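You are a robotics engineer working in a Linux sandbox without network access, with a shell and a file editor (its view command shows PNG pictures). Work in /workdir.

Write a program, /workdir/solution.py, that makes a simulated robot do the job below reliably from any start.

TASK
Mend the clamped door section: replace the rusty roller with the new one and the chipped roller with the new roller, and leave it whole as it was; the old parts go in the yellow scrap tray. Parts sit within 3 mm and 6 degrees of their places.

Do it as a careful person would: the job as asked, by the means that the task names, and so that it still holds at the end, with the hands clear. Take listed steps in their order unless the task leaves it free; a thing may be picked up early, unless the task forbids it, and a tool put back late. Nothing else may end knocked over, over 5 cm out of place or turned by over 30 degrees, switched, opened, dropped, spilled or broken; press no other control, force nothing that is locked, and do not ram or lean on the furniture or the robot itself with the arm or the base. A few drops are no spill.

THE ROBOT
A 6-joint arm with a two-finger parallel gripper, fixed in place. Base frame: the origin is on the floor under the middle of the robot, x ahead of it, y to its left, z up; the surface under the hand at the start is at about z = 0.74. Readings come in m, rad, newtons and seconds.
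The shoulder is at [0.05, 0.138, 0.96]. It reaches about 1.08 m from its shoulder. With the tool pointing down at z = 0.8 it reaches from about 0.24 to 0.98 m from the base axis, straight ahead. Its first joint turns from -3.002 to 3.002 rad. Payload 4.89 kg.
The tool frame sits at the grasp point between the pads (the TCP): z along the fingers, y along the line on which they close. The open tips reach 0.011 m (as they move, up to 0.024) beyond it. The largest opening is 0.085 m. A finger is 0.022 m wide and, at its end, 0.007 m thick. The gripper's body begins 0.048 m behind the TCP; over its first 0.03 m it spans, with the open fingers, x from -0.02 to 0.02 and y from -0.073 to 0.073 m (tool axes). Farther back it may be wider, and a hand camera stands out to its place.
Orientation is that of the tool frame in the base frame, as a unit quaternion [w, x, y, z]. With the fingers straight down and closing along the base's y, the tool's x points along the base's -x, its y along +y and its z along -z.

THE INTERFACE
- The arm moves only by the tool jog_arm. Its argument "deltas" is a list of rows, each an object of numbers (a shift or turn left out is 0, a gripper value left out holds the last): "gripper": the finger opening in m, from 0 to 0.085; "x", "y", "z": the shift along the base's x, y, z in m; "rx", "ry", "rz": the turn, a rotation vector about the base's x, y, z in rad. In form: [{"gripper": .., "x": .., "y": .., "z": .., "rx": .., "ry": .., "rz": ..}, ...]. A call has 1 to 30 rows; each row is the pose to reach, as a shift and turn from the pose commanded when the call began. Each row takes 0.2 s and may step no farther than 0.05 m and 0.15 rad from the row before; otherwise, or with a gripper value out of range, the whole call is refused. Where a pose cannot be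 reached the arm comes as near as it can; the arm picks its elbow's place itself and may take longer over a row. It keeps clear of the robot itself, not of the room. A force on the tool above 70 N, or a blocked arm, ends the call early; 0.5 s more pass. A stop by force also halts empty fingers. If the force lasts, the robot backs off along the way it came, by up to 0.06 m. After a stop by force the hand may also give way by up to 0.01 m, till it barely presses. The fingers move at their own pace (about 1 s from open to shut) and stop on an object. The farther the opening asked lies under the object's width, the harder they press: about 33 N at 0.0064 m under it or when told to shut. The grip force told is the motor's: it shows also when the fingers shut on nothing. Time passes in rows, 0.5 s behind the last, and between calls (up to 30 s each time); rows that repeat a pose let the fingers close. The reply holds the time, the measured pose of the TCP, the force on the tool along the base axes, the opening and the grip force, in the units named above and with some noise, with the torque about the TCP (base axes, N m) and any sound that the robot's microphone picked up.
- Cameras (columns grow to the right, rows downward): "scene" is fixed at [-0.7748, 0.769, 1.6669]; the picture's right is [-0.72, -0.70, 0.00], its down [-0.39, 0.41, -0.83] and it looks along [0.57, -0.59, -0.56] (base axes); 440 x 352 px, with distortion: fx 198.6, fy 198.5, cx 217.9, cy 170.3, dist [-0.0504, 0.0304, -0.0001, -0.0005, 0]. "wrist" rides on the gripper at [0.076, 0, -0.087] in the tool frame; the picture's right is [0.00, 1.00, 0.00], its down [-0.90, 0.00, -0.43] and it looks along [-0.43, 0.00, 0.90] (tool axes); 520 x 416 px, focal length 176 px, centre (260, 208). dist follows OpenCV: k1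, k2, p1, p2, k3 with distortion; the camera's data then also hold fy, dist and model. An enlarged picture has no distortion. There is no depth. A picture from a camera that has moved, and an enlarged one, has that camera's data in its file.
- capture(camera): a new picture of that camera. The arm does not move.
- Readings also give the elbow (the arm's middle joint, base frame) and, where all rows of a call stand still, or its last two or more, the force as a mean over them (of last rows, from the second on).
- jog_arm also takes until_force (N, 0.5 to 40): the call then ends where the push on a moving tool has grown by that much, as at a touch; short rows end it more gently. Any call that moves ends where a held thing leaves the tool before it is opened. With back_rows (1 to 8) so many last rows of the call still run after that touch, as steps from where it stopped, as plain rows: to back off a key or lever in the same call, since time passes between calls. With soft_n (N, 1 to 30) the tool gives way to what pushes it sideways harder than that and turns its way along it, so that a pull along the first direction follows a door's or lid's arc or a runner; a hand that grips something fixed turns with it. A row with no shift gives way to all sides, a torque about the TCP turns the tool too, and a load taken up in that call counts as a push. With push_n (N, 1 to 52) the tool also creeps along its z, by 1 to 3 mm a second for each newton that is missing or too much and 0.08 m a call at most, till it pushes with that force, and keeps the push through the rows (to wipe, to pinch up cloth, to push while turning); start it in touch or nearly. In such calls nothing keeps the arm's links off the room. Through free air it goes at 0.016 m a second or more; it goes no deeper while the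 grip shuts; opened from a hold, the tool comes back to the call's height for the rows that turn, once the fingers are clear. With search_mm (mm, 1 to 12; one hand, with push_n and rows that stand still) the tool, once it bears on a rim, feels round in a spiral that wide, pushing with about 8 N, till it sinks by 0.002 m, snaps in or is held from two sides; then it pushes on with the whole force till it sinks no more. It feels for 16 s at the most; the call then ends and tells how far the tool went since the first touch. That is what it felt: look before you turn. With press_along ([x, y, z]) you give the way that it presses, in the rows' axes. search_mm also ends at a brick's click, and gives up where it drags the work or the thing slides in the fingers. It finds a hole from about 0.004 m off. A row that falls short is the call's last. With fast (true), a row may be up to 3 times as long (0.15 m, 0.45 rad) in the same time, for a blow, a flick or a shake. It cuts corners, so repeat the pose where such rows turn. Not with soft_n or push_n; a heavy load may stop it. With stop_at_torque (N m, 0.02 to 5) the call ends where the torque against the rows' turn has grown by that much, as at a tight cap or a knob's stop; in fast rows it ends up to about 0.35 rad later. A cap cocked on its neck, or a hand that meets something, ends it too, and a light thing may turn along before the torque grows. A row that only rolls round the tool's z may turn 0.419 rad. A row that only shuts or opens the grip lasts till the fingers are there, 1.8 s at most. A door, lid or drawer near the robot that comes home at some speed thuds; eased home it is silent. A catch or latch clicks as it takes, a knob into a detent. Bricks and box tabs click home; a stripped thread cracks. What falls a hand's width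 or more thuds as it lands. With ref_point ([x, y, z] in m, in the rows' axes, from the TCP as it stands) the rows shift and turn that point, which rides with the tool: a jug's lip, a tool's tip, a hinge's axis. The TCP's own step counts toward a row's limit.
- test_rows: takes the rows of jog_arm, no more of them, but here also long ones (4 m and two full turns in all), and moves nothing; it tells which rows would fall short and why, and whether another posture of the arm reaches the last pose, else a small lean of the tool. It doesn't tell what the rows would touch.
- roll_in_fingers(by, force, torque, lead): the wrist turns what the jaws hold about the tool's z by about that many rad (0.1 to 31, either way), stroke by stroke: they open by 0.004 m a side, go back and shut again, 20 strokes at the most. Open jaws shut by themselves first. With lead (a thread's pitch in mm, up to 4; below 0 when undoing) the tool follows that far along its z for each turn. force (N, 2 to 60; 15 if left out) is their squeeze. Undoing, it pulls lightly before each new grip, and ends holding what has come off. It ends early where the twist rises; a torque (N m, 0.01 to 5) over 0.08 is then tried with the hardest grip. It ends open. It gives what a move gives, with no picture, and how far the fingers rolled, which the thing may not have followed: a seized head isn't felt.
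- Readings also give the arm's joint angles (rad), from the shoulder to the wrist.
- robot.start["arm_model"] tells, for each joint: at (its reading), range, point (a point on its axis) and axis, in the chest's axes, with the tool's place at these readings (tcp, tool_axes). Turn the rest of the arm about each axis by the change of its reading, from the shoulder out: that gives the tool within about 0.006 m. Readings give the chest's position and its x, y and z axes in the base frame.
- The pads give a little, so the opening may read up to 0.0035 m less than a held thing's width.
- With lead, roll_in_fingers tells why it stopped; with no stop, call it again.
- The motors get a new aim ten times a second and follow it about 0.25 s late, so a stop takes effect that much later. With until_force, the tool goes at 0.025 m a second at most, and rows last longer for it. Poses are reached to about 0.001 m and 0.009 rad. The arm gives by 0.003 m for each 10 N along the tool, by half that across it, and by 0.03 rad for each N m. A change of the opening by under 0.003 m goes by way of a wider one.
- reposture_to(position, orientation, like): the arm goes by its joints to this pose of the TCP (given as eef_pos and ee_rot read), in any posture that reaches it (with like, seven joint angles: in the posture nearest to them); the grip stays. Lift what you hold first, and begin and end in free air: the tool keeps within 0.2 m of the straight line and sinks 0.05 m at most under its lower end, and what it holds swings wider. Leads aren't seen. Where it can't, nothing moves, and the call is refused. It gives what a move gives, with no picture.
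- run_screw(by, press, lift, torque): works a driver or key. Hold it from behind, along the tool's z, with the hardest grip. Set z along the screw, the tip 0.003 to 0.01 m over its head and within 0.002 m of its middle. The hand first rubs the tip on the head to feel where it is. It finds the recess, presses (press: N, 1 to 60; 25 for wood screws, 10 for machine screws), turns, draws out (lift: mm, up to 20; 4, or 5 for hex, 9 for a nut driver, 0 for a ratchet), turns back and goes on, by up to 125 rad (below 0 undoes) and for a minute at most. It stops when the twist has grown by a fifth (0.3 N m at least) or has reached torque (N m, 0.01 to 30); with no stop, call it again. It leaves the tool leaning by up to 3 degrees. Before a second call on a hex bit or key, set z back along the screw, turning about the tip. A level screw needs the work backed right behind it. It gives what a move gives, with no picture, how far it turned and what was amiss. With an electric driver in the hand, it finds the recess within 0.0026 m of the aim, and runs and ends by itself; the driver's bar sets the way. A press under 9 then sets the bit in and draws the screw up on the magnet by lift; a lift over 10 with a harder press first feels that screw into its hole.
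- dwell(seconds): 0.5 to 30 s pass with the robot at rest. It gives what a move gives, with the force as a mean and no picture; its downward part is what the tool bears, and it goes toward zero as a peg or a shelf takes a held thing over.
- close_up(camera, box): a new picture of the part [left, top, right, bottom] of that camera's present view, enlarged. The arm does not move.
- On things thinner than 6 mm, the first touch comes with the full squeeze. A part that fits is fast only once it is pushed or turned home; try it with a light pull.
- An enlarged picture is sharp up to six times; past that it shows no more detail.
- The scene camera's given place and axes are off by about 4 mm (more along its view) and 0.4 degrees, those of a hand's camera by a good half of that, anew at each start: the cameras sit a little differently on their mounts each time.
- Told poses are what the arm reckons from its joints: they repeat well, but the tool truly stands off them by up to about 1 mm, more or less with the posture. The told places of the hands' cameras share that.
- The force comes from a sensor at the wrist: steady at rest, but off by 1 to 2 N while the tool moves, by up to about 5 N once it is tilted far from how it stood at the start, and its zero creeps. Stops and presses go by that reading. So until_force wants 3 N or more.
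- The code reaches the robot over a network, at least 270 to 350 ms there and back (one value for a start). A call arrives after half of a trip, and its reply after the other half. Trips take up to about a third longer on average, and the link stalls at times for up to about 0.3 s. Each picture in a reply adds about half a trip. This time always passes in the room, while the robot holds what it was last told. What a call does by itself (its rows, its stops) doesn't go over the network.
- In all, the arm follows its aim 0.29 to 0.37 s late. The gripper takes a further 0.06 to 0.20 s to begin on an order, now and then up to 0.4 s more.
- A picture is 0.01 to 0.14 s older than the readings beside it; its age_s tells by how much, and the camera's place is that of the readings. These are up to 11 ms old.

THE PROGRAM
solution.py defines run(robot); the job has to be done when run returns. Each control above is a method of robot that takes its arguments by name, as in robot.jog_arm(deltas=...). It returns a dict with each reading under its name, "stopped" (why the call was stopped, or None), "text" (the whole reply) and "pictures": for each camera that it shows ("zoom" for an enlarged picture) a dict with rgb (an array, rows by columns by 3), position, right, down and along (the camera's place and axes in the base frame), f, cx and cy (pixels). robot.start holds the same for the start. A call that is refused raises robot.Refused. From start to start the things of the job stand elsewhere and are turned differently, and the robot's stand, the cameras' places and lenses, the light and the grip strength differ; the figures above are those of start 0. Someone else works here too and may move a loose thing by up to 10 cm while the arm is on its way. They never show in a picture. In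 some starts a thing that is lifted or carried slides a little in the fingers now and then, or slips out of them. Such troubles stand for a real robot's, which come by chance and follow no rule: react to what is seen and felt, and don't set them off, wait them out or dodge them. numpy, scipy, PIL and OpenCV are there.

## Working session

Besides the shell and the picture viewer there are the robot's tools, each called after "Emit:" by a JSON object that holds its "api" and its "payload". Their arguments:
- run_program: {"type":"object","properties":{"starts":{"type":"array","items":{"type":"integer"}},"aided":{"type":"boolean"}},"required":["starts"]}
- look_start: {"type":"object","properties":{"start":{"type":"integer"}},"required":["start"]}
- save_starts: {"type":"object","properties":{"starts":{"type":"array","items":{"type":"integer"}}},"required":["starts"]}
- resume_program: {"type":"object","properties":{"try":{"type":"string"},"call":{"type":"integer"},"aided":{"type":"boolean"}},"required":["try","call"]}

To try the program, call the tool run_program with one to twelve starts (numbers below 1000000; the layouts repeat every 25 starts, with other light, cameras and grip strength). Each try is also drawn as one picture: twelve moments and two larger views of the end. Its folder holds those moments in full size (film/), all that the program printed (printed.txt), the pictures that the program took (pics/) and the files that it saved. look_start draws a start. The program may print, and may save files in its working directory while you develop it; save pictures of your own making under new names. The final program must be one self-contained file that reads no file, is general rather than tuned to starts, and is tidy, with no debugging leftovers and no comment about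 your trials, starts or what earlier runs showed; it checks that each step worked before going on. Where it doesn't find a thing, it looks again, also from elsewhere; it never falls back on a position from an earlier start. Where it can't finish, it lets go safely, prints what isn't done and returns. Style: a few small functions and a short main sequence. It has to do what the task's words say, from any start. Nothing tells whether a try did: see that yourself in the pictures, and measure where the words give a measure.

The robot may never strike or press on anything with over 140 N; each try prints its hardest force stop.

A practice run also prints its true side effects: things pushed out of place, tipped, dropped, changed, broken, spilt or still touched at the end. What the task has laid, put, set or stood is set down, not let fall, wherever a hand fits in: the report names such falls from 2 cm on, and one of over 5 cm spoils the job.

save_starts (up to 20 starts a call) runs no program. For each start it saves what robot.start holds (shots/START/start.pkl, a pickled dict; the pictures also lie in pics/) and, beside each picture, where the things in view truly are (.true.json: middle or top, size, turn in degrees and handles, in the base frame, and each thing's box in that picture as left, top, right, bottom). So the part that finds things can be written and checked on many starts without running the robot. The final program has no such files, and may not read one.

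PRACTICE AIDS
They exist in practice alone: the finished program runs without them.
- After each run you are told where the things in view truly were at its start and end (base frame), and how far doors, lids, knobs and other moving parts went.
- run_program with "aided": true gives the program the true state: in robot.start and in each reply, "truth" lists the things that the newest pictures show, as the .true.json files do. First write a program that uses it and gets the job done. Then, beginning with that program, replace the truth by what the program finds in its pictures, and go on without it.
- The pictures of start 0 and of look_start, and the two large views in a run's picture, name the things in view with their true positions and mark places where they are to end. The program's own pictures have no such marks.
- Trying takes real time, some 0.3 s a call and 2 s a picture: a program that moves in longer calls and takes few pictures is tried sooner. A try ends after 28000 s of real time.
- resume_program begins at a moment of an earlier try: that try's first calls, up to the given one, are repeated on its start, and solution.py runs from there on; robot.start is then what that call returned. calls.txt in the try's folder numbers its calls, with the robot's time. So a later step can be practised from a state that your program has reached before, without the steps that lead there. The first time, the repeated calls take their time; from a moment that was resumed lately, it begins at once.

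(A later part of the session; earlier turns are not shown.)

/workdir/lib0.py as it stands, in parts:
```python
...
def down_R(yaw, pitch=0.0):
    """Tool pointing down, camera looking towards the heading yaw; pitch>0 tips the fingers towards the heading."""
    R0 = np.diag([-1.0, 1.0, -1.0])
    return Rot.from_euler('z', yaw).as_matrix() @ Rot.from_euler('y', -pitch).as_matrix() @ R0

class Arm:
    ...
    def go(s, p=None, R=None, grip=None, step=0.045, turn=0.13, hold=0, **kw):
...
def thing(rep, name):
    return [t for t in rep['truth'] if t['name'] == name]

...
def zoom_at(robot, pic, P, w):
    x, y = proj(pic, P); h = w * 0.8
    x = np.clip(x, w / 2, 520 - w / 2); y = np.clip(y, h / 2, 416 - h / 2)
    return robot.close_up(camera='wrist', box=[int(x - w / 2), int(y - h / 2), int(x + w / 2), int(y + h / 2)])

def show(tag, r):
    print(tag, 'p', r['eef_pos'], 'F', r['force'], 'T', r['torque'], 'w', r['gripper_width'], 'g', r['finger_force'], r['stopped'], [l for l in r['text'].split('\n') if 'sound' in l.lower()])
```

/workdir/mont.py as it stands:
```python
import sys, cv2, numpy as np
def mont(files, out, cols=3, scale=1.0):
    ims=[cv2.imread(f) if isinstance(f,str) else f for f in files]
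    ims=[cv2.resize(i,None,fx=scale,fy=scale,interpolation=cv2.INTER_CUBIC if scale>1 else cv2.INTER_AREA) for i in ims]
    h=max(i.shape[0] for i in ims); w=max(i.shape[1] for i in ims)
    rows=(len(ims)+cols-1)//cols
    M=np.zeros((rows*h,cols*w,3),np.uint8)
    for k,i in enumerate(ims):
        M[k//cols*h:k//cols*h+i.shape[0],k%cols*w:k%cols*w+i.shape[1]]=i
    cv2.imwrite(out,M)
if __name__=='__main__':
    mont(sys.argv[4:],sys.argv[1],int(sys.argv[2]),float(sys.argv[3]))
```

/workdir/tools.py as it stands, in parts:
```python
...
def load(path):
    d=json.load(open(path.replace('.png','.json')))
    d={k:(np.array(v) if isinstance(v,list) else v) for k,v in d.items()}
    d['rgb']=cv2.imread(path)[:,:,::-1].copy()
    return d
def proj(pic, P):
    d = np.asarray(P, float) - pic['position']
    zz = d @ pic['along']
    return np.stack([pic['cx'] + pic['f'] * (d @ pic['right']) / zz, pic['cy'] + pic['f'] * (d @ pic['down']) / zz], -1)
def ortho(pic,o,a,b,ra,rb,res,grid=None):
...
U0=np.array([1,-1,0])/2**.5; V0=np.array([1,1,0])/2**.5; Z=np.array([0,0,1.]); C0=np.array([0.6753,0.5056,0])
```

View /workdir/v/m.png

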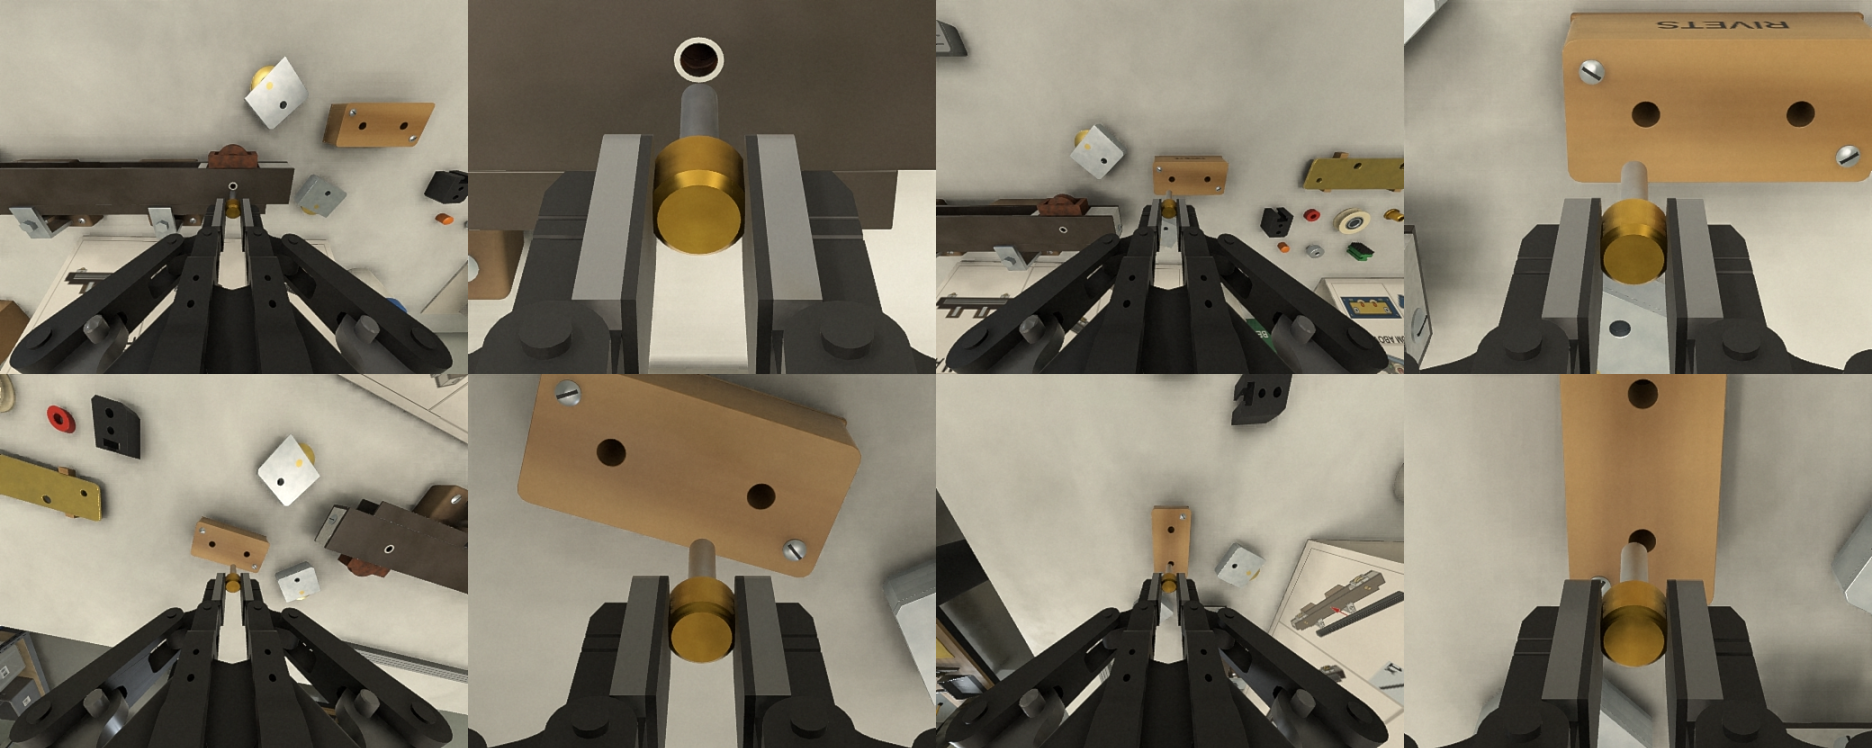

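```bash
cd /workdir; cat > cal.py <<'E'
from tools import *
from scipy.optimize import least_squares
from scipy.spatial.transform import Rotation as Rot
np.set_printoptions(precision=4,suppress=True)
def fix(pic,x):
    q=dict(pic); M=np.c_[pic['right'],pic['down'],pic['along']]
    q['position']=pic['position']+M@x[:3]; M=M@Rot.from_rotvec(x[3:6]).as_matrix()
    q['right'],q['down'],q['along']=M.T; return q
def hole(pic,P):
    g=pic['rgb'][...,0].astype(float); x,y=proj(pic,P)
    m=(g<95).astype(np.uint8); k,lab,st,ce=cv2.connectedComponentsWithStats(m)
    j=1+np.argmin(np.hypot(*(ce[1:]-[x,y]).T)+1e3*(st[1:,4]<100)); return ce[j],st[j]
if __name__=='__main__':
    H=[C0-0.301*U0-0.0625*V0+0.769*Z,C0-0.344*U0-0.0625*V0+0.769*Z]
    obs=[]
    for n in ('052','056','059'):
        p=load(f'runs/007_start0/pics/{n}_zoom.png'); print(p['f'],p['cx'],p['cy'])
        for k in (0,1):
            if n=='059' and k==0: continue
            c,s=hole(p,H[k]); print(n,k,c,s); obs.append((p,k,c))
    a=load('runs/006_start0/pics/029_wrist.png'); b=load('runs/004_start0/pics/013_wrist.png'); c=load('runs/004_start0/pics/002_wrist.png')
    obs+=[(a,0,(403.35,139.6)),(b,0,(397.77,138.23)),(c,0,(428,126.9)),(a,1,(449.35,139.67)),(b,1,(441.6,138.29)),(c,1,(452.29,127))]
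    for off in (0,0.5):
      def res(x):
        return np.concatenate([(proj(fix(p,x),x[6+3*k:9+3*k])-np.array(c)-off)/(0.5 if p['f']>200 else 0.4) for p,k,c in obs]+[x[:3]/0.0025,x[3:6]/0.004])
      r=least_squares(res,np.r_[np.zeros(6),H[0],H[1]],x_scale=1e-3); print(r.x[:6],r.fun)
      for k in (0,1):
        P=r.x[6+3*k:9+3*k]-C0; print(P@U0,P@V0,P[2])
E
python3 cal.py
```

```text
760.6 260.0 164.7
052 0 [268.3338 126.5882] [253 113  31  28 692]
052 1 [440.1807 126.2745] [425 112  31  29 703]
760.6 264.3 169.0
056 0 [325.2476 135.7218] [310 122  32  29 719]
056 1 [158.7748  86.8126] [143  72  33  31 795]
760.6 260.0 173.3
059 1 [265.0011  21.742 ] [249   5  33  34 872]
[ 0.0005  0.0025 -0.0004 -0.001   0.0019  0.    ] [ 0.1208 -0.0356 -0.034   0.6007  0.1088 -0.0043  0.4235  0.0212 -0.5586
 -0.4457  0.1086  0.0443 -0.0419 -0.1958 -0.2387  0.1092  0.1431 -0.0319
 -0.3298  0.1102  0.302  -0.2912  0.2168  0.9998 -0.1482 -0.2483  0.4822
  0.0033]
-0.30289422036488367 -0.06051704704197119 0.7694381738497375
-0.34680309185137753 -0.06043623597791918 0.7695214087671318
[ 0.0005  0.0024 -0.0003 -0.0013  0.0016 -0.0028] [ 0.1921  0.0555  0.0099  0.7263  0.0843  0.0554  0.5518 -0.0847 -0.7092
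 -0.4825  0.0448 -0.0069 -0.136  -0.3105 -0.3858  0.0749  0.1924 -0.098
 -0.3257 -0.0187  0.2863 -0.3368  0.205   0.9406 -0.1216 -0.3348  0.3989
 -0.7045]
-0.30290779256245226 -0.06049561180152529 0.7695294110402177
-0.3467739722262371 -0.06052788962389215 0.7695746892979763
```

```bash
cd /workdir; cat > ex.py <<'E'
def run(robot):
    a = Arm(robot)
    c = np.array([0.6753, 0.5056, 0]); yaw = np.radians(-45)
    u = np.array([np.cos(yaw), np.sin(yaw), 0]); v = np.array([-u[1], u[0], 0]); z = np.array([0, 0, 1.])
    def at(a_, b_, c_): return c + a_ * u + b_ * v + c_ * z
    def look(P, w):
        pic = robot.capture(camera='wrist')['pictures']['wrist']
        r = zoom_at(robot, pic, P, w); return r
    R = down_R(yaw + np.pi / 2)
    a.go(at(-0.303, -0.0605, 0.85), R)
    show('over', a.go(at(-0.303, -0.0605, 0.827), hold=2))
    show('in', a.go(at(-0.303, -0.0605, 0.79), step=0.002, until_force=6))
    show('open', a.go(grip=0.03))
    a.go(a.p + 0.05 * z, grip=0.03)
    r = look(at(-0.303, -0.0605, 0.78), 100)
    print([t for t in r['truth'] if 'rivet' in t['name']])
    a.go(at(-0.165, -0.034, 0.85), grip=0.07)
    show('down', a.go(at(-0.165, -0.034, 0.790), step=0.02, hold=2))
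    show('shut', a.go(grip=0.0, hold=3))
    look(at(-0.165, -0.02, 0.78), 150)
    for k in (2, 5, 10, 20, 30, 45):
        show('pull', a.go(at(-0.165, -0.034 - k * 0.001, 0.7905), step=0.005, hold=2))
    look(at(-0.165, -0.06, 0.78), 150)
    a.go(a.p + 0.05 * z)
    a.go([0.966, 0.304, 0.84])
    show('tray', a.go([0.966, 0.304, 0.775], step=0.02))
    show('tray', a.go([0.966, 0.304, 0.76], step=0.002, until_force=4))
    show('open', a.go(grip=0.07))
    a.go(a.p + 0.09 * z)
    look([0.966, 0.304, 0.75], 200)
    a.go(at(-0.165, -0.08, 0.86), down_R(yaw + np.pi / 2, 0.6))
    a.go(at(-0.165, -0.08, 0.80))
    look(at(-0.165, -0.02, 0.78), 100)
    a.go(at(-0.165, -0.08, 0.86))
    t = [t for t in thing(r, 'new roller') if t['centre'][1] < 0.65][0]
    ry = np.radians(t['yaw']); rv = np.array([-np.sin(ry), np.cos(ry), 0])
    g = np.array(t['centre']) - 0.0235 * rv
    a.go([g[0], g[1], 0.82], down_R(ry + np.pi / 2))
    look(t['centre'], 100)
    show('down', a.go([g[0], g[1], 0.7635], step=0.02, hold=2))
    show('shut', a.go(grip=0.0, hold=3))
    a.go(a.p + 0.05 * z)
    look(a.p + 0.0235 * rv - 0.01 * z, 130)
    a.go(at(-0.165, -0.075, 0.82), R)
    show('front', a.go(at(-0.165, -0.075, 0.7922), hold=2))
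    look(at(-0.165, -0.04, 0.78), 150)
    show('push', a.go(at(-0.165, -0.028, 0.7922), step=0.003, until_force=8))
    r = look(at(-0.165, -0.01, 0.78), 150)
    print([t for t in r['truth'] if 'roller' in t['name']])
E
cat lib0.py ex.py > solution.py; cat runs/007_start0/calls.txt | tail -14
```

```text
34 59.9 s jog_arm
35 61.5 s jog_arm
36 62.7 s jog_arm
37 63.1 s capture
38 63.6 s close_up
39 65.6 s jog_arm
40 66.0 s capture
41 66.6 s close_up
42 72.1 s jog_arm
43 72.5 s capture
44 73.0 s close_up
45 76.3 s jog_arm
46 76.7 s capture
47 77.2 s close_up
```

Emit:
{"api": "resume_program", "payload": {"try": "runs/007_start0", "call": 39, "aided": true}}

```text
start 0: the program ran to its end; ended at 141 s after 48 calls; force stops 0; side effects: none; picture: runs/008_start0/film.png
truly, at the start (base frame, m): new roller middle [0.463, 0.593, 0.749], turned -2.0 degrees; new roller middle [0.496, 0.736, 0.749], turned 108.0 degrees; cover strip middle [0.675, 0.506, 0.799], turned -45.0 degrees; rusty roller middle [0.551, 0.615, 0.777], turned -45.0 degrees; yellow scrap tray top [0.966, 0.304, 0.744], turned -31.0 degrees
truly, at the end (base frame, m): new roller middle [0.501, 0.579, 0.749], turned -36.0 degrees; new roller middle [0.496, 0.736, 0.749], turned 108.0 degrees; push rivet middle [0.418, 0.677, 0.763], turned -45.0 degrees; cover strip middle [0.605, 0.294, 0.747], turned -45.0 degrees; yellow scrap tray top [0.967, 0.305, 0.744], turned -31.0 degrees; new roller wheel middle [0.493, 0.568, 0.749], turned to -2.5 degrees (shut 0.0, open 360.0); leaflet middle [0.744, 0.737, 0.875], turned -46.0 degrees; end block middle [0.361, 0.849, 0.752], turned -42.0 degrees; grease tub middle [0.552, 0.962, 0.775], turned -33.0 degrees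; side plate middle [0.227, 0.87, 0.751], turned -45.0 degrees; knurled nut middle [0.344, 0.963, 0.746], turned -45.0 degrees; grooved wheel middle [0.274, 0.939, 0.746], turned -45.0 degrees; shim box middle [0.7, 1.011, 0.762], turned -50.0 degrees
truly, parts that move: chipped roller wheel turns from 0 (shut) to 360 (open) degrees: 0 at the start, 0 to 0 on the way, 0 at the end; new roller wheel turns from 0 (shut) to 360 (open) degrees: 0 at the start, -2.5 to 0.2 on the way, -2.5 at the end; rusty roller wheel turns from 0 (shut) to 360 (open) degrees: 0 at the start, -2.3 to 0 on the way, -2.3 at the end
p [0.5346, 0.5977, 0.7896] F [0.5, 0.0, 0.2] T [0.0, 0.04, 0.01] w 0.052 g 32.7 None []
pull p [0.5341, 0.5971, 0.7901] F [0.2, -0.4, -0.2] T [0.03, 0.05, 0.01] w 0.052 g 32.2 None []
pull p [0.5316, 0.5948, 0.7898] F [0.3, 0.2, 0.0] T [-0.02, 0.07, 0.0] w 0.052 g 32.2 None []
pull p [0.5278, 0.5913, 0.7901] F [0.4, 0.5, 0.0] T [-0.09, 0.06, 0.0] w 0.052 g 32.0 None []
pull p [0.521, 0.5838, 0.7897] F [0.5, 0.5, 0.1] T [-0.04, 0.11, 0.04] w 0.052 g 32.1 None []
pull p [0.5141, 0.577, 0.7899] F [0.1, 0.6, -0.1] T [-0.09, 0.04, -0.01] w 0.052 g 32.3 None []
pull p [0.5031, 0.5666, 0.7896] F [0.6, 0.1, 0.2] T [-0.04, 0.11, 0.0] w 0.052 g 32.2 None []
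tray p [0.9171, 0.3307, 0.7913] F [-4.9, -1.3, 26.5] T [0.15, 0.21, 0.06] w 0.052 g 32.3 None []
stopped: stopped in row 2: the force on the tool changed by as much as was asked; the commanded pose now lies on the row's line, as far along as the tool got
tray p [0.9178, 0.3309, 0.7915] F [-0.5, -0.4, 3.8] T [-0.05, 0.06, 0.0] w 0.052 g 32.4 stopped in row 2: the force on the tool changed by as much as was asked; the commanded pose now lies on the row's line, as far along as the tool got []
open p [0.9177, 0.3309, 0.7916] F [0.1, -0.2, 0.4] T [0.0, 0.02, 0.02] w 0.0704 g 0.0 None []
down p [0.4603, 0.5689, 0.7546] F [-4.5, -4.9, 34.7] T [-0.24, 0.6, 0.0] w 0.0736 g 15.4 None []
shut p [0.4602, 0.5701, 0.7604] F [-7.1, -5.3, 46.5] T [-0.44, 0.28, -0.05] w 0.052 g 25.3 None []
stopped: stopped in row 6: the held thing left the tool; the commanded pose is now the measured one
front p [0.5054, 0.5694, 0.7926] F [-0.1, 0.1, 0.2] T [-0.02, -0.02, -0.01] w 0.0 g 26.6 None []
stopped: stopped in row 16: the force on the tool changed by as much as was asked; the commanded pose now lies on the row's line, as far along as the tool got
push p [0.5369, 0.6001, 0.7922] F [-0.3, -0.6, 0.2] T [0.03, 0.02, -0.01] w 0.0 g 26.3 stopped in row 16: the force on the tool changed by as much as was asked; the commanded pose now lies on the row's line, as far along as the tool got []
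[{'name': 'new roller', 'centre': [0.501, 0.579, 0.749], 'size': [0.052, 0.045, 0.019], 'yaw': -36.0, 'tilt': 0, 'foot_top_z': [0.74, 0.759]}, {'name': 'new roller', 'centre': [0.496, 0.736, 0.749], 'size': [0.052, 0.045, 0.019], 'yaw': 108.0, 'tilt': 0, 'foot_top_z': [0.74, 0.759]}, {'name': 'new roller wheel', 'centre': [0.493, 0.568, 0.749], 'moves': 'turns', 'axis': [0.0, 0.0, 1.0], 'pivot': [0.493, 0.568, 0.749], 'now': -2.5, 'shut_open': [0.0, 360.0]}]
```

```bash
cd /workdir; head -12 runs/008_start0/printed.txt | cut -c1-220; ls runs/008_start0/pics/*.png | xargs -n1 basename | tr '\n' ' '; python3 mont.py v/m.png 4 0.9 $(ls runs/008_start0/pics/*.png | tail -n 18 | head -16)
```

```text
over p [0.4183, 0.6773, 0.827] F [0.2, -0.2, -0.2] T [0.03, 0.04, 0.02] w 0.014 g 32.9 None []
stopped: stopped in row 19: the force on the tool changed by as much as was asked; the commanded pose now lies on the row's line, as far along as the tool got
in p [0.4181, 0.6771, 0.7971] F [0.2, 0.0, 0.4] T [0.04, 0.01, 0.01] w 0.014 g 32.9 stopped in row 19: the force on the tool changed by as much as was asked; the commanded pose now lies on the row's line, as far along as
open p [0.4181, 0.6771, 0.7971] F [0.2, 0.0, 0.1] T [0.01, 0.02, 0.01] w 0.0304 g 0.1 None []
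[{'name': 'push rivet', 'centre': [0.418, 0.677, 0.763], 'size': [0.014, 0.014, 0.037], 'yaw': -45.0, 'tilt': 0, 'foot_top_z': [0.744, 0.781]}]
down p [0.5346, 0.5977, 0.7905] F [0.5, -0.1, 0.3] T [0.02, 0.07, 0.01] w 0.0704 g 0.1 None []
shut p [0.5346, 0.5977, 0.7896] F [0.5, 0.0, 0.2] T [0.0, 0.04, 0.01] w 0.052 g 32.7 None []
pull p [0.5341, 0.5971, 0.7901] F [0.2, -0.4, -0.2] T [0.03, 0.05, 0.01] w 0.052 g 32.2 None []
pull p [0.5316, 0.5948, 0.7898] F [0.3, 0.2, 0.0] T [-0.02, 0.07, 0.0] w 0.052 g 32.2 None []
pull p [0.5278, 0.5913, 0.7901] F [0.4, 0.5, 0.0] T [-0.09, 0.06, 0.0] w 0.052 g 32.0 None []
pull p [0.521, 0.5838, 0.7897] F [0.5, 0.5, 0.1] T [-0.04, 0.11, 0.04] w 0.052 g 32.1 None []
pull p [0.5141, 0.577, 0.7899] F [0.1, 0.6, -0.1] T [-0.09, 0.04, -0.01] w 0.052 g 32.3 None []
059_wrist.png 060_zoom.png 066_wrist.png 067_zoom.png 076_wrist.png 077_zoom.png 086_wrist.png 087_zoom.png 091_wrist.png 092_zoom.png 096_wrist.png 097_zoom.png 102_wrist.png 103_zoom.png 106_wrist.png 107_zoom.png 110_wrist.png 111_zoom.png 
```

View /workdir/v/m.png

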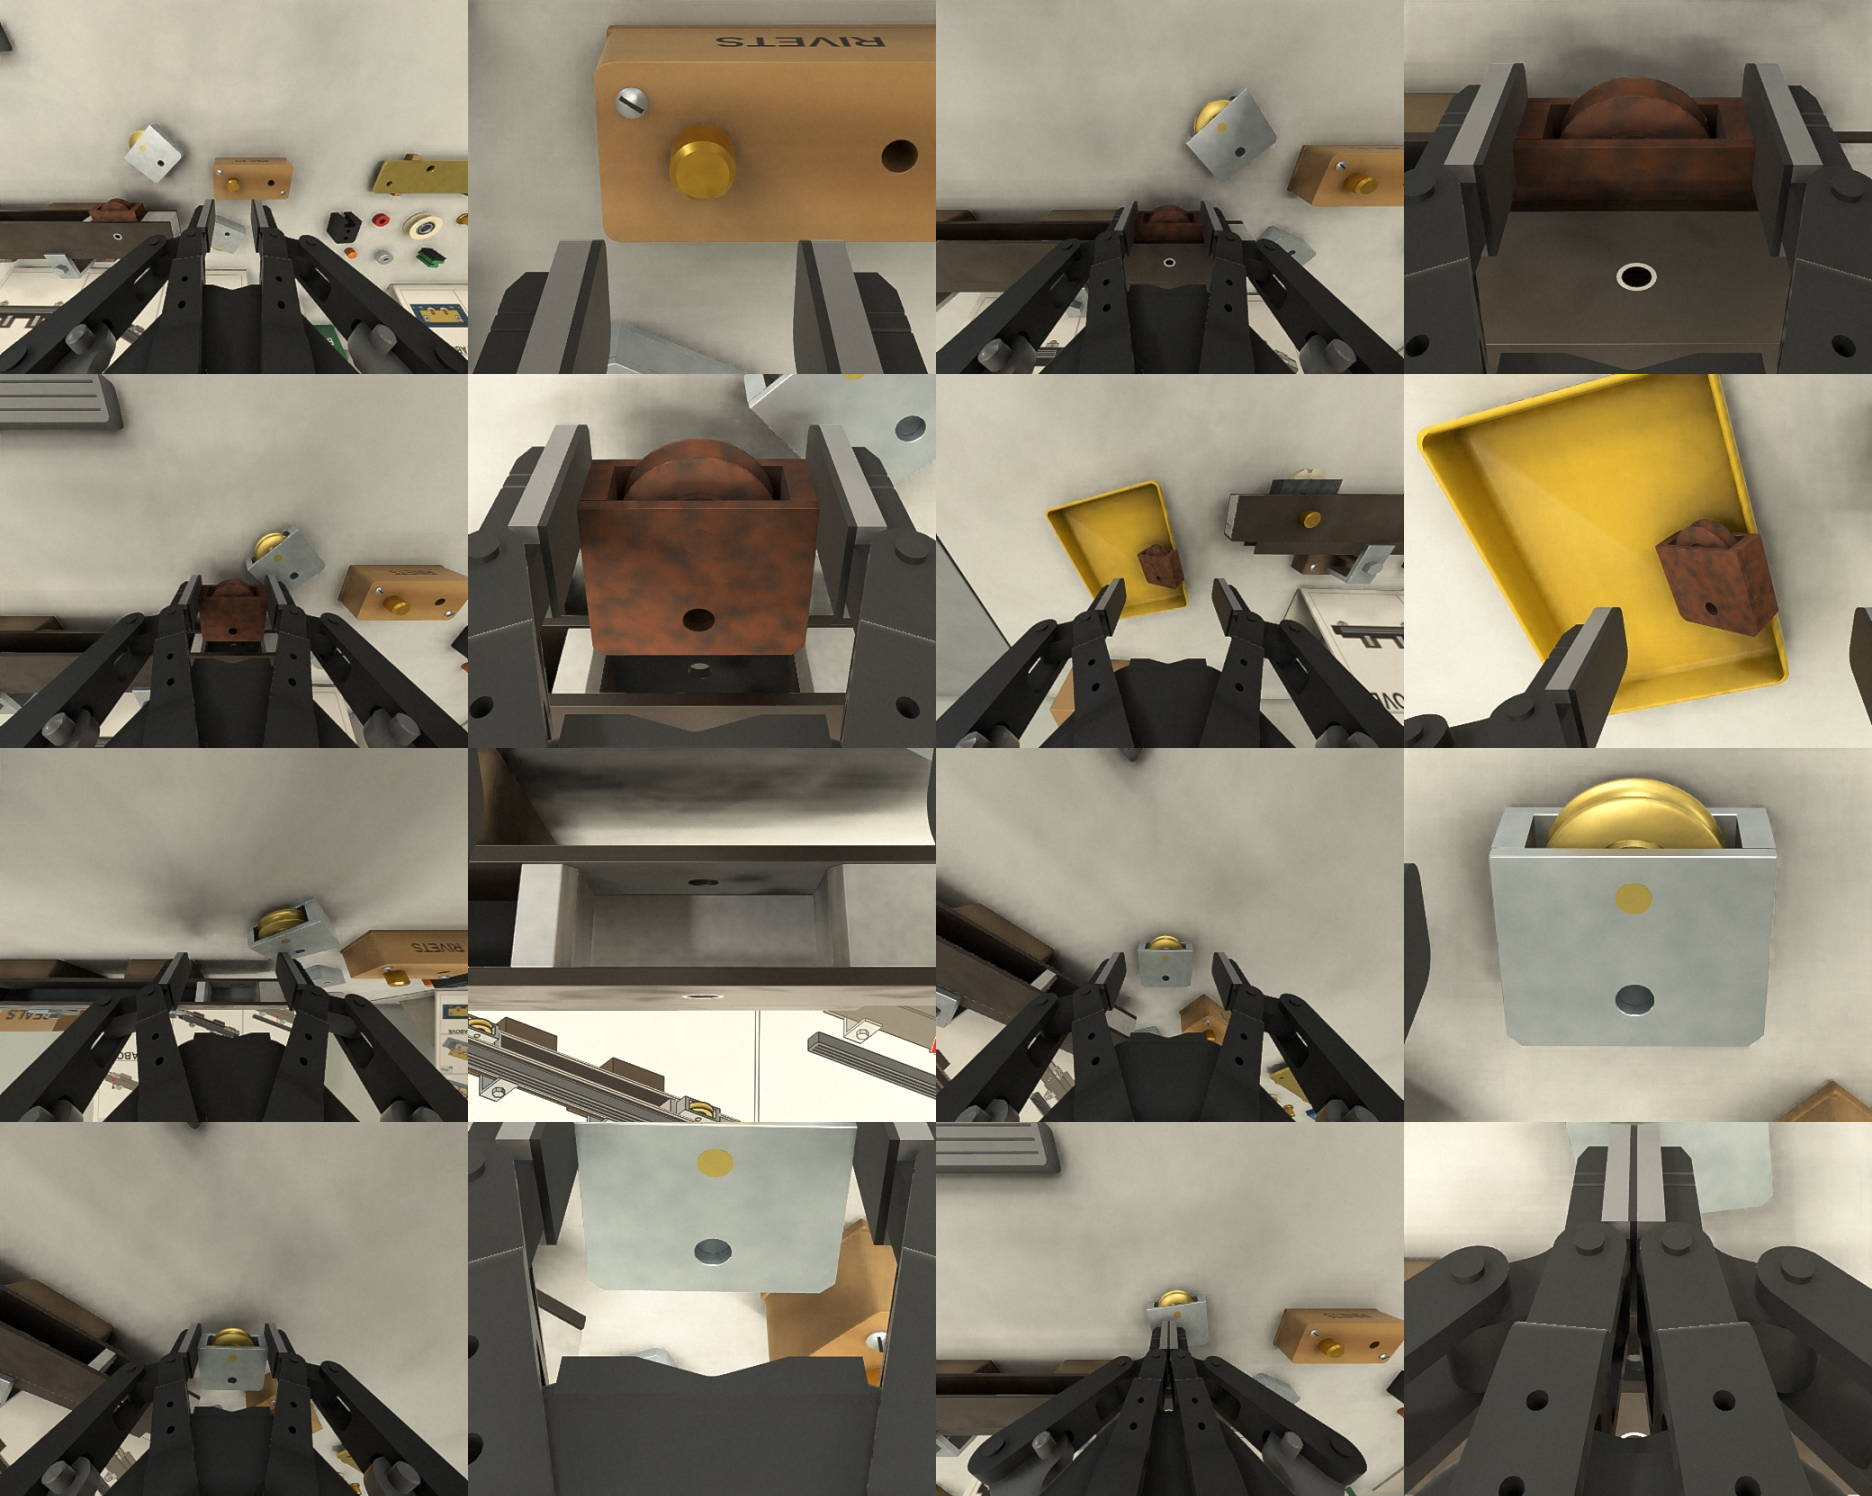

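```bash
cd /workdir; cat > lay.py <<'E'
import json,pickle,numpy as np
def layout(i):
    T=[]
    for c in ('scene','wrist'):
        for t in json.load(open(f'/workdir/shots/{i%25}/pics/000_{c}.true.json'))['things']:
            t.pop('box',None)
            if t not in T: T.append(t)
    return T
def frame(i):
    s=[t for t in layout(i) if t['name']=='cover strip'][0]
    return np.array(s['centre'][:2]),np.radians(s['yaw'])
E
python3 - <<'E'
from lay import *
import cv2
from tools import *
from mont import mont
ims=[]
for i in range(25):
    T=layout(i); c,y=frame(i); u=np.array([np.cos(y),np.sin(y)]); v=np.array([-u[1],u[0]])
    s=f'{i:2d} base({-c@u:.2f},{-c@v:.2f})'
    for t in T:
        if t['name'] in('new roller','leaflet') or 'top' in t:
            p=np.array(t.get('centre',t.get('top'))[:2]); d=p-c
            s+=f" | {t['name'][:4]} {d@u:.3f} {d@v:.3f} {(t['yaw']-np.degrees(y)+180)%360-180:.0f} r={np.hypot(p[0]-.06,p[1]):.2f}"
    print(s)
    pic=pickle.load(open(f'shots/{i}/start.pkl','rb'))['pictures']['wrist']
    ims.append(ortho(pic,np.r_[c,0.76],np.r_[u,0],np.r_[v,0],(-0.55,0.55),(-0.4,0.3),0.003))
mont(ims,'v/m.png',5)
E
```

```text
 0 base(-0.12,-0.84) | new  -0.211 -0.088 43 r=0.72 | new  -0.289 0.036 153 r=0.86 | yell 0.349 0.063 14 r=0.96
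 1 base(-0.07,-0.84) | new  -0.288 0.039 -166 r=0.87 | new  -0.204 0.095 -90 r=0.91 | yell 0.317 0.112 -5 r=0.97
 2 base(-0.22,-0.79) | new  -0.178 0.174 132 r=0.92 | new  -0.328 0.107 -109 r=0.86 | yell 0.325 -0.051 -28 r=0.86
 3 base(-0.02,-0.84) | new  -0.187 0.091 -34 r=0.91 | new  -0.054 -0.185 -136 r=0.61 | yell 0.309 -0.086 28 r=0.76
 4 base(-0.07,-0.78) | new  -0.197 -0.223 -155 r=0.55 | new  0.100 -0.131 151 r=0.62 | yell 0.308 -0.028 -5 r=0.79
 5 base(-0.12,-0.74) | new  -0.363 0.038 -107 r=0.78 | new  -0.274 0.118 -165 r=0.83 | yell 0.351 0.065 39 r=0.87 | leaf 0.000 0.201 9 r=0.90
 6 base(-0.07,-0.78) | new  -0.104 -0.210 54 r=0.54 | new  -0.021 0.122 155 r=0.86 | yell 0.319 0.049 0 r=0.86
 7 base(-0.22,-0.84) | new  -0.264 0.110 71 r=0.91 | new  -0.132 -0.113 24 r=0.68 | yell 0.317 -0.009 -9 r=0.93
 8 base(-0.12,-0.84) | new  -0.165 0.151 131 r=0.95 | new  -0.120 -0.158 -121 r=0.64 | yell 0.337 0.120 11 r=1.00
 9 base(-0.02,-0.84) | new  -0.396 0.106 5 r=0.99 | new  -0.235 0.064 92 r=0.89 | yell 0.376 -0.031 -20 r=0.84
10 base(-0.02,-0.84) | new  -0.332 0.124 -30 r=0.98 | new  -0.146 0.078 168 r=0.89 | yell 0.355 -0.010 5 r=0.85
11 base(-0.32,-0.58) | new  -0.203 0.131 105 r=0.67 | new  -0.271 0.238 167 r=0.76 | yell 0.353 -0.070 -25 r=0.81
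12 base(-0.07,-0.84) | new  -0.176 0.100 33 r=0.90 | new  -0.102 -0.127 37 r=0.67 | yell 0.306 0.008 4 r=0.87
13 base(-0.12,-0.74) | new  -0.371 0.134 -30 r=0.88 | new  -0.182 -0.138 13 r=0.56 | yell 0.325 0.065 2 r=0.86
14 base(-0.17,-0.74) | new  -0.156 0.098 -154 r=0.79 | new  -0.272 0.147 -82 r=0.85 | yell 0.313 -0.105 -3 r=0.73
15 base(-0.17,-0.84) | new  -0.394 0.069 154 r=0.90 | new  -0.205 0.095 -119 r=0.89 | yell 0.344 -0.091 12 r=0.85
16 base(-0.12,-0.69) | new  -0.382 0.033 -65 r=0.74 | new  -0.252 0.156 -46 r=0.82 | yell 0.369 0.083 20 r=0.85
17 base(-0.02,-0.74) | new  -0.256 0.102 132 r=0.84 | new  -0.399 0.076 -153 r=0.88 | yell 0.347 0.035 0 r=0.80
18 base(-0.07,-0.84) | new  -0.303 0.029 -43 r=0.87 | new  -0.181 0.096 7 r=0.90 | yell 0.386 0.042 23 r=0.93
19 base(-0.17,-0.74) | new  -0.398 0.022 103 r=0.76 | new  -0.235 0.057 -8 r=0.76 | yell 0.284 0.129 -7 r=0.92
20 base(-0.07,-0.84) | new  -0.344 0.075 -162 r=0.92 | new  -0.180 0.081 -78 r=0.89 | yell 0.292 0.110 1 r=0.96
21 base(-0.17,-0.74) | new  -0.333 0.097 -78 r=0.82 | new  -0.025 -0.202 179 r=0.50 | yell 0.359 -0.013 -18 r=0.84
22 base(-0.17,-0.84) | new  -0.373 0.071 29 r=0.90 | new  -0.194 0.131 -116 r=0.93 | yell 0.347 0.111 -32 r=1.02
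23 base(-0.12,-0.84) | new  -0.202 0.120 -106 r=0.92 | new  -0.285 0.086 85 r=0.90 | yell 0.347 0.046 37 r=0.94
24 base(-0.17,-0.89) | new  0.010 -0.147 172 r=0.71 | new  -0.310 0.021 -153 r=0.88 | yell 0.327 -0.004 7 r=0.95
```

View /workdir/v/m.png

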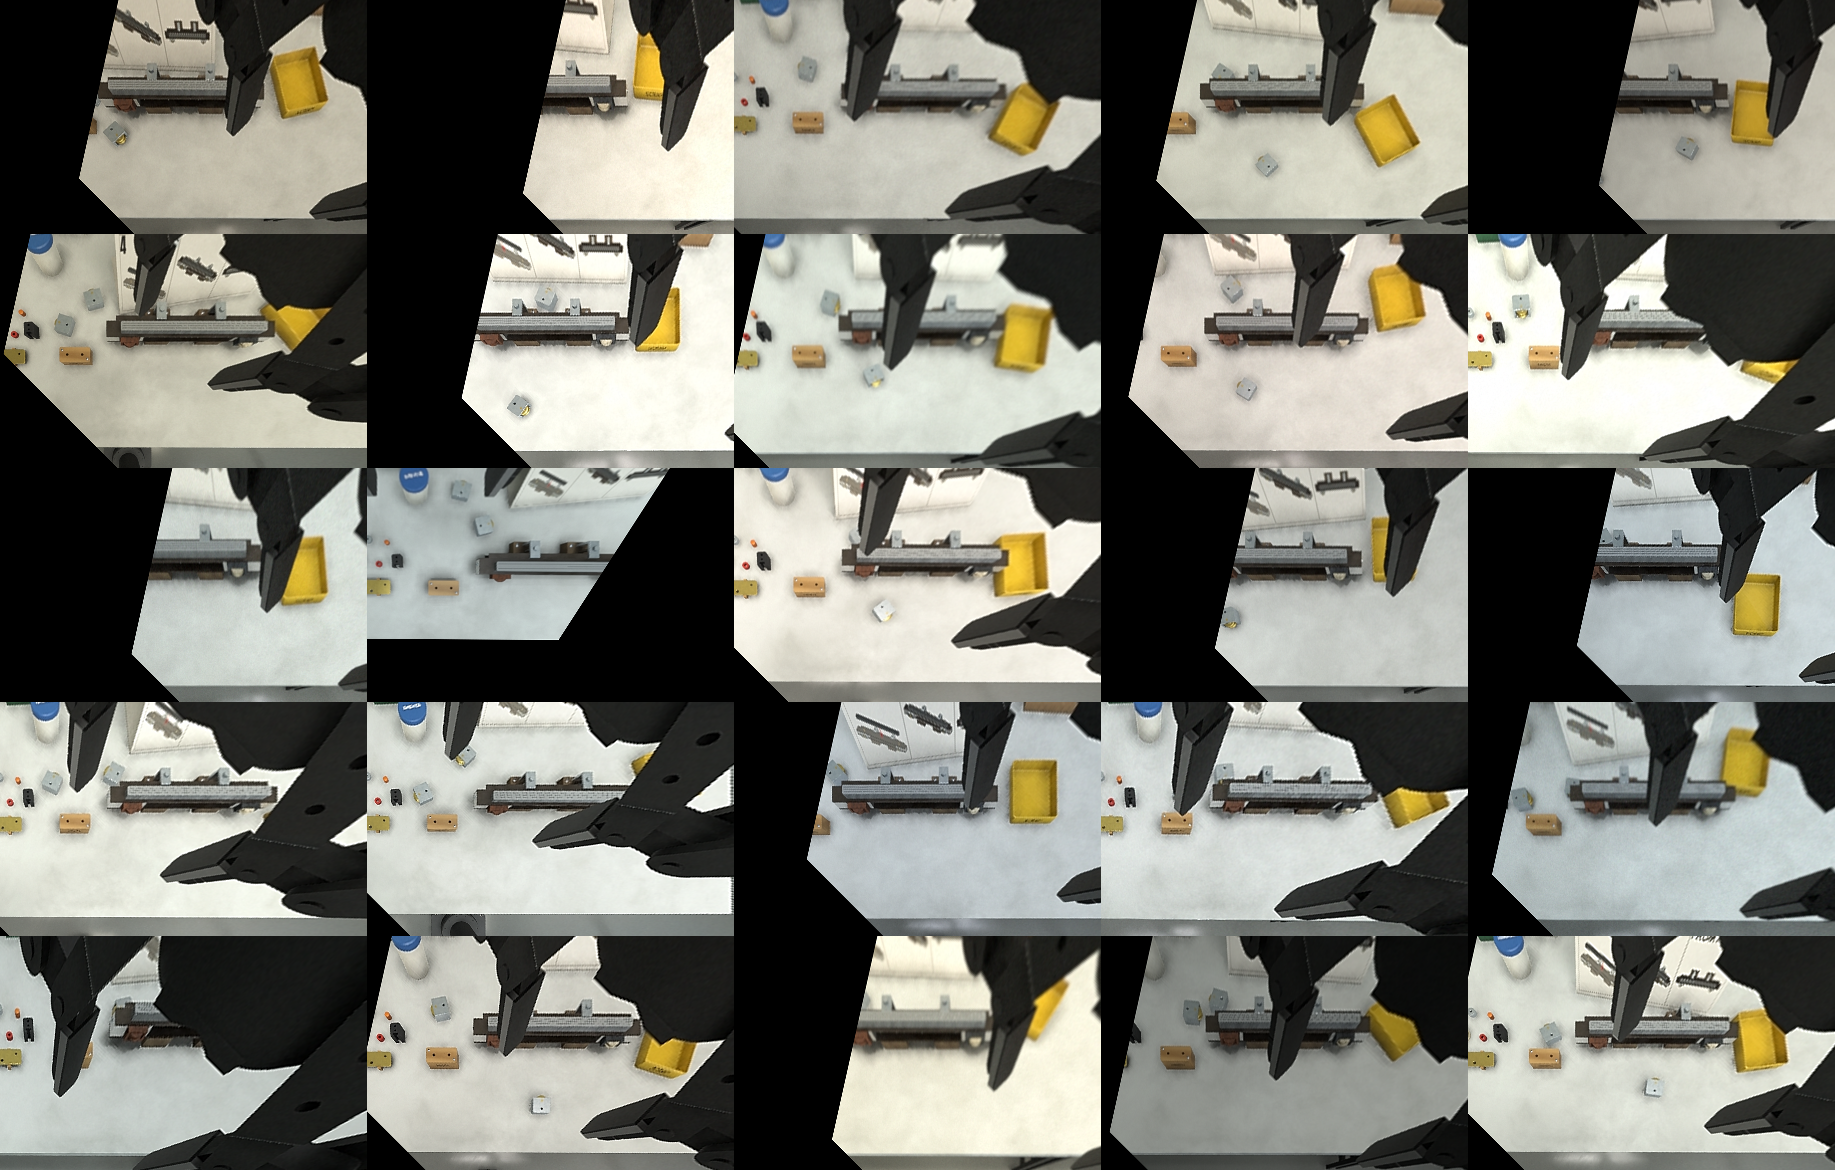

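```bash
cd /workdir; cat > ex.py <<'E'
def run(robot):
    a = Arm(robot)
    sc = robot.start['pictures']['scene']
    for rows in ([dict(x=0.1)], [dict(x=0.3), dict(x=0.6)], [dict(rz=3.1)], [dict(rz=-1.5), dict(rz=-3.0)], [dict(x=0.4, y=0.2, z=-0.25)]):
        r = robot.test_rows(deltas=rows); print({k: v for k, v in r.items()})
    P = np.array([0.12, 0.62, 1.2])
    los = P - sc['position']; los /= np.linalg.norm(los)
    tz = np.array([0, 0, -1.]); tz -= (tz @ los) * los; tz /= np.linalg.norm(tz)
    def shot():
        x, y = proj(sc, P - 0.09 * tz)
        robot.close_up(camera='scene', box=[int(x - 37), int(y - 30), int(x + 37), int(y + 29)])
    a.go(P, np.c_[-los, np.cross(tz, -los), tz], grip=0.085, hold=3); shot()
    a.go(grip=0.064, hold=3); shot()
    a.go(grip=0.03, hold=3); shot()
    a.go(P, np.c_[np.cross(los, tz), los, tz], grip=0.064, hold=3); shot()
    print(a.last)
E
cat lib0.py ex.py > solution.py
```

```text
(no output)
```

Emit:
{"api": "run_program", "payload": {"starts": [0]}}

```text
start 0: the program ran to its end; ended at 18 s after 13 calls; force stops 0; side effects: none; picture: runs/009_start0/film.png
truly, at the start (base frame, m): new roller middle [0.463, 0.593, 0.749], turned -2.0 degrees; new roller middle [0.496, 0.736, 0.749], turned 108.0 degrees; cover strip middle [0.675, 0.506, 0.799], turned -45.0 degrees; rusty roller middle [0.551, 0.615, 0.777], turned -45.0 degrees; yellow scrap tray top [0.966, 0.304, 0.744], turned -31.0 degrees
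truly, at the end (base frame, m): new roller middle [0.463, 0.593, 0.749], turned -2.0 degrees; new roller middle [0.496, 0.736, 0.749], turned 108.0 degrees; cover strip middle [0.675, 0.506, 0.799], turned -45.0 degrees; chipped roller middle [0.785, 0.381, 0.777], turned -45.0 degrees; yellow scrap tray top [0.966, 0.304, 0.744], turned -31.0 degrees
{'stopped': None, 'text': 'every row is in reach', 'every row is in reach': '', 'pictures': {}}
{'stopped': None, 'text': 'would fall short: row 2 (row 2: joint 3 at its end (1 is at the shoulder); short by 0.234 m and 0.0 rad; no clear posture reaches the last pose from here)', 'would fall short': 'row 2 (row 2: joint 3 at its end (1 is at the shoulder); short by 0.234 m and 0.0 rad; no clear posture reaches the last pose from here)', 'pictures': {}}
{'stopped': None, 'text': 'every row is in reach', 'every row is in reach': '', 'pictures': {}}
{'stopped': None, 'text': 'every row is in reach', 'every row is in reach': '', 'pictures': {}}
{'stopped': None, 'text': 'would fall short: row 1 (row 1: joint 3 at its end (1 is at the shoulder); short by 0.031 m and 0.0 rad; no clear posture reaches the last pose from here; it does with the tool turned by [0.367, -0.367, 0.0] rad about the base axes)', 'would fall short': 'row 1 (row 1: joint 3 at its end (1 is at the shoulder); short by 0.031 m and 0.0 rad; no clear posture reaches the last pose from here; it does with the tool turned by [0.367, -0.367, 0.0] rad about the base axes)', 'pictures': {}}
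{'stopped': None, 'text': "clock: 16.9\neef_pos: [0.1201, 0.6201, 1.1999]\nee_rot: [-0.179, 0.741, 0.628, -0.153]\nforce: [1.2, 0.3, 0.3]\nmean force: [1.2, 0.12, 0.24]\ntorque: [-0.03, 0.13, 0.02]\ngripper_width: 0.0644\nfinger_force: 0.2\njoint angles: [1.08, 0.302, 0.0, 1.1, 1.236, 1.122, 2.779]\nelbow: [0.113, 0.115, 1.3661]\njoints allow a turn about the tool's z of: [0.175, -5.76]\nchest position: [0.0, -0.0002, 0.96]\nchest axes: [[1.0, 0.0, 0.0], [0.0, 1.0, 0.0], [0.0, 0.0, 1.0]]", 'clock': 16.9, 'eef_pos': [0.1201, 0.6201, 1.1999], 'ee_rot': [-0.179, 0.741, 0.628, -0.153], 'force': [1.2, 0.3, 0.3], 'mean force': [1.2, 0.12, 0.24], 'torque': [-0.03, 0.13, 0.02], 'gripper_width': 0.0644, 'finger_force': 0.2, 'joint angles': [1.08, 0.302, 0.0, 1.1, 1.236, 1.122, 2.779], 'elbow': [0.113, 0.115, 1.3661], "joints allow a turn about the tool's z of": [0.175, -5.76], 'chest position': [0.0, -0.0002, 0.96], 'chest axes': [[1.0, 0.0, 0.0], [0.0, 1.0, 0.0], [0.0, 0.0, 1.0]], 'pictures': {}}
```

```bash
cd /workdir; python3 - <<'E'
from tools import *
from mont import mont
import glob
fs=sorted(glob.glob('runs/009_start0/pics/*zoom.png'))
ims=[]
for f in fs:
    p=load(f); P=np.array([0.12,0.62,1.2]); los=P-p['position']; los/=np.linalg.norm(los)
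    tz=np.array([0,0,-1.]); tz-=(tz@los)*los; tz/=np.linalg.norm(tz)
    ims.append(ortho(p,P,np.cross(los,-tz),-tz,(-0.14,0.14),(-0.04,0.25),0.0004,0.02))
mont(ims,'v/m.png',2)
E
```

```text
(no output)
```

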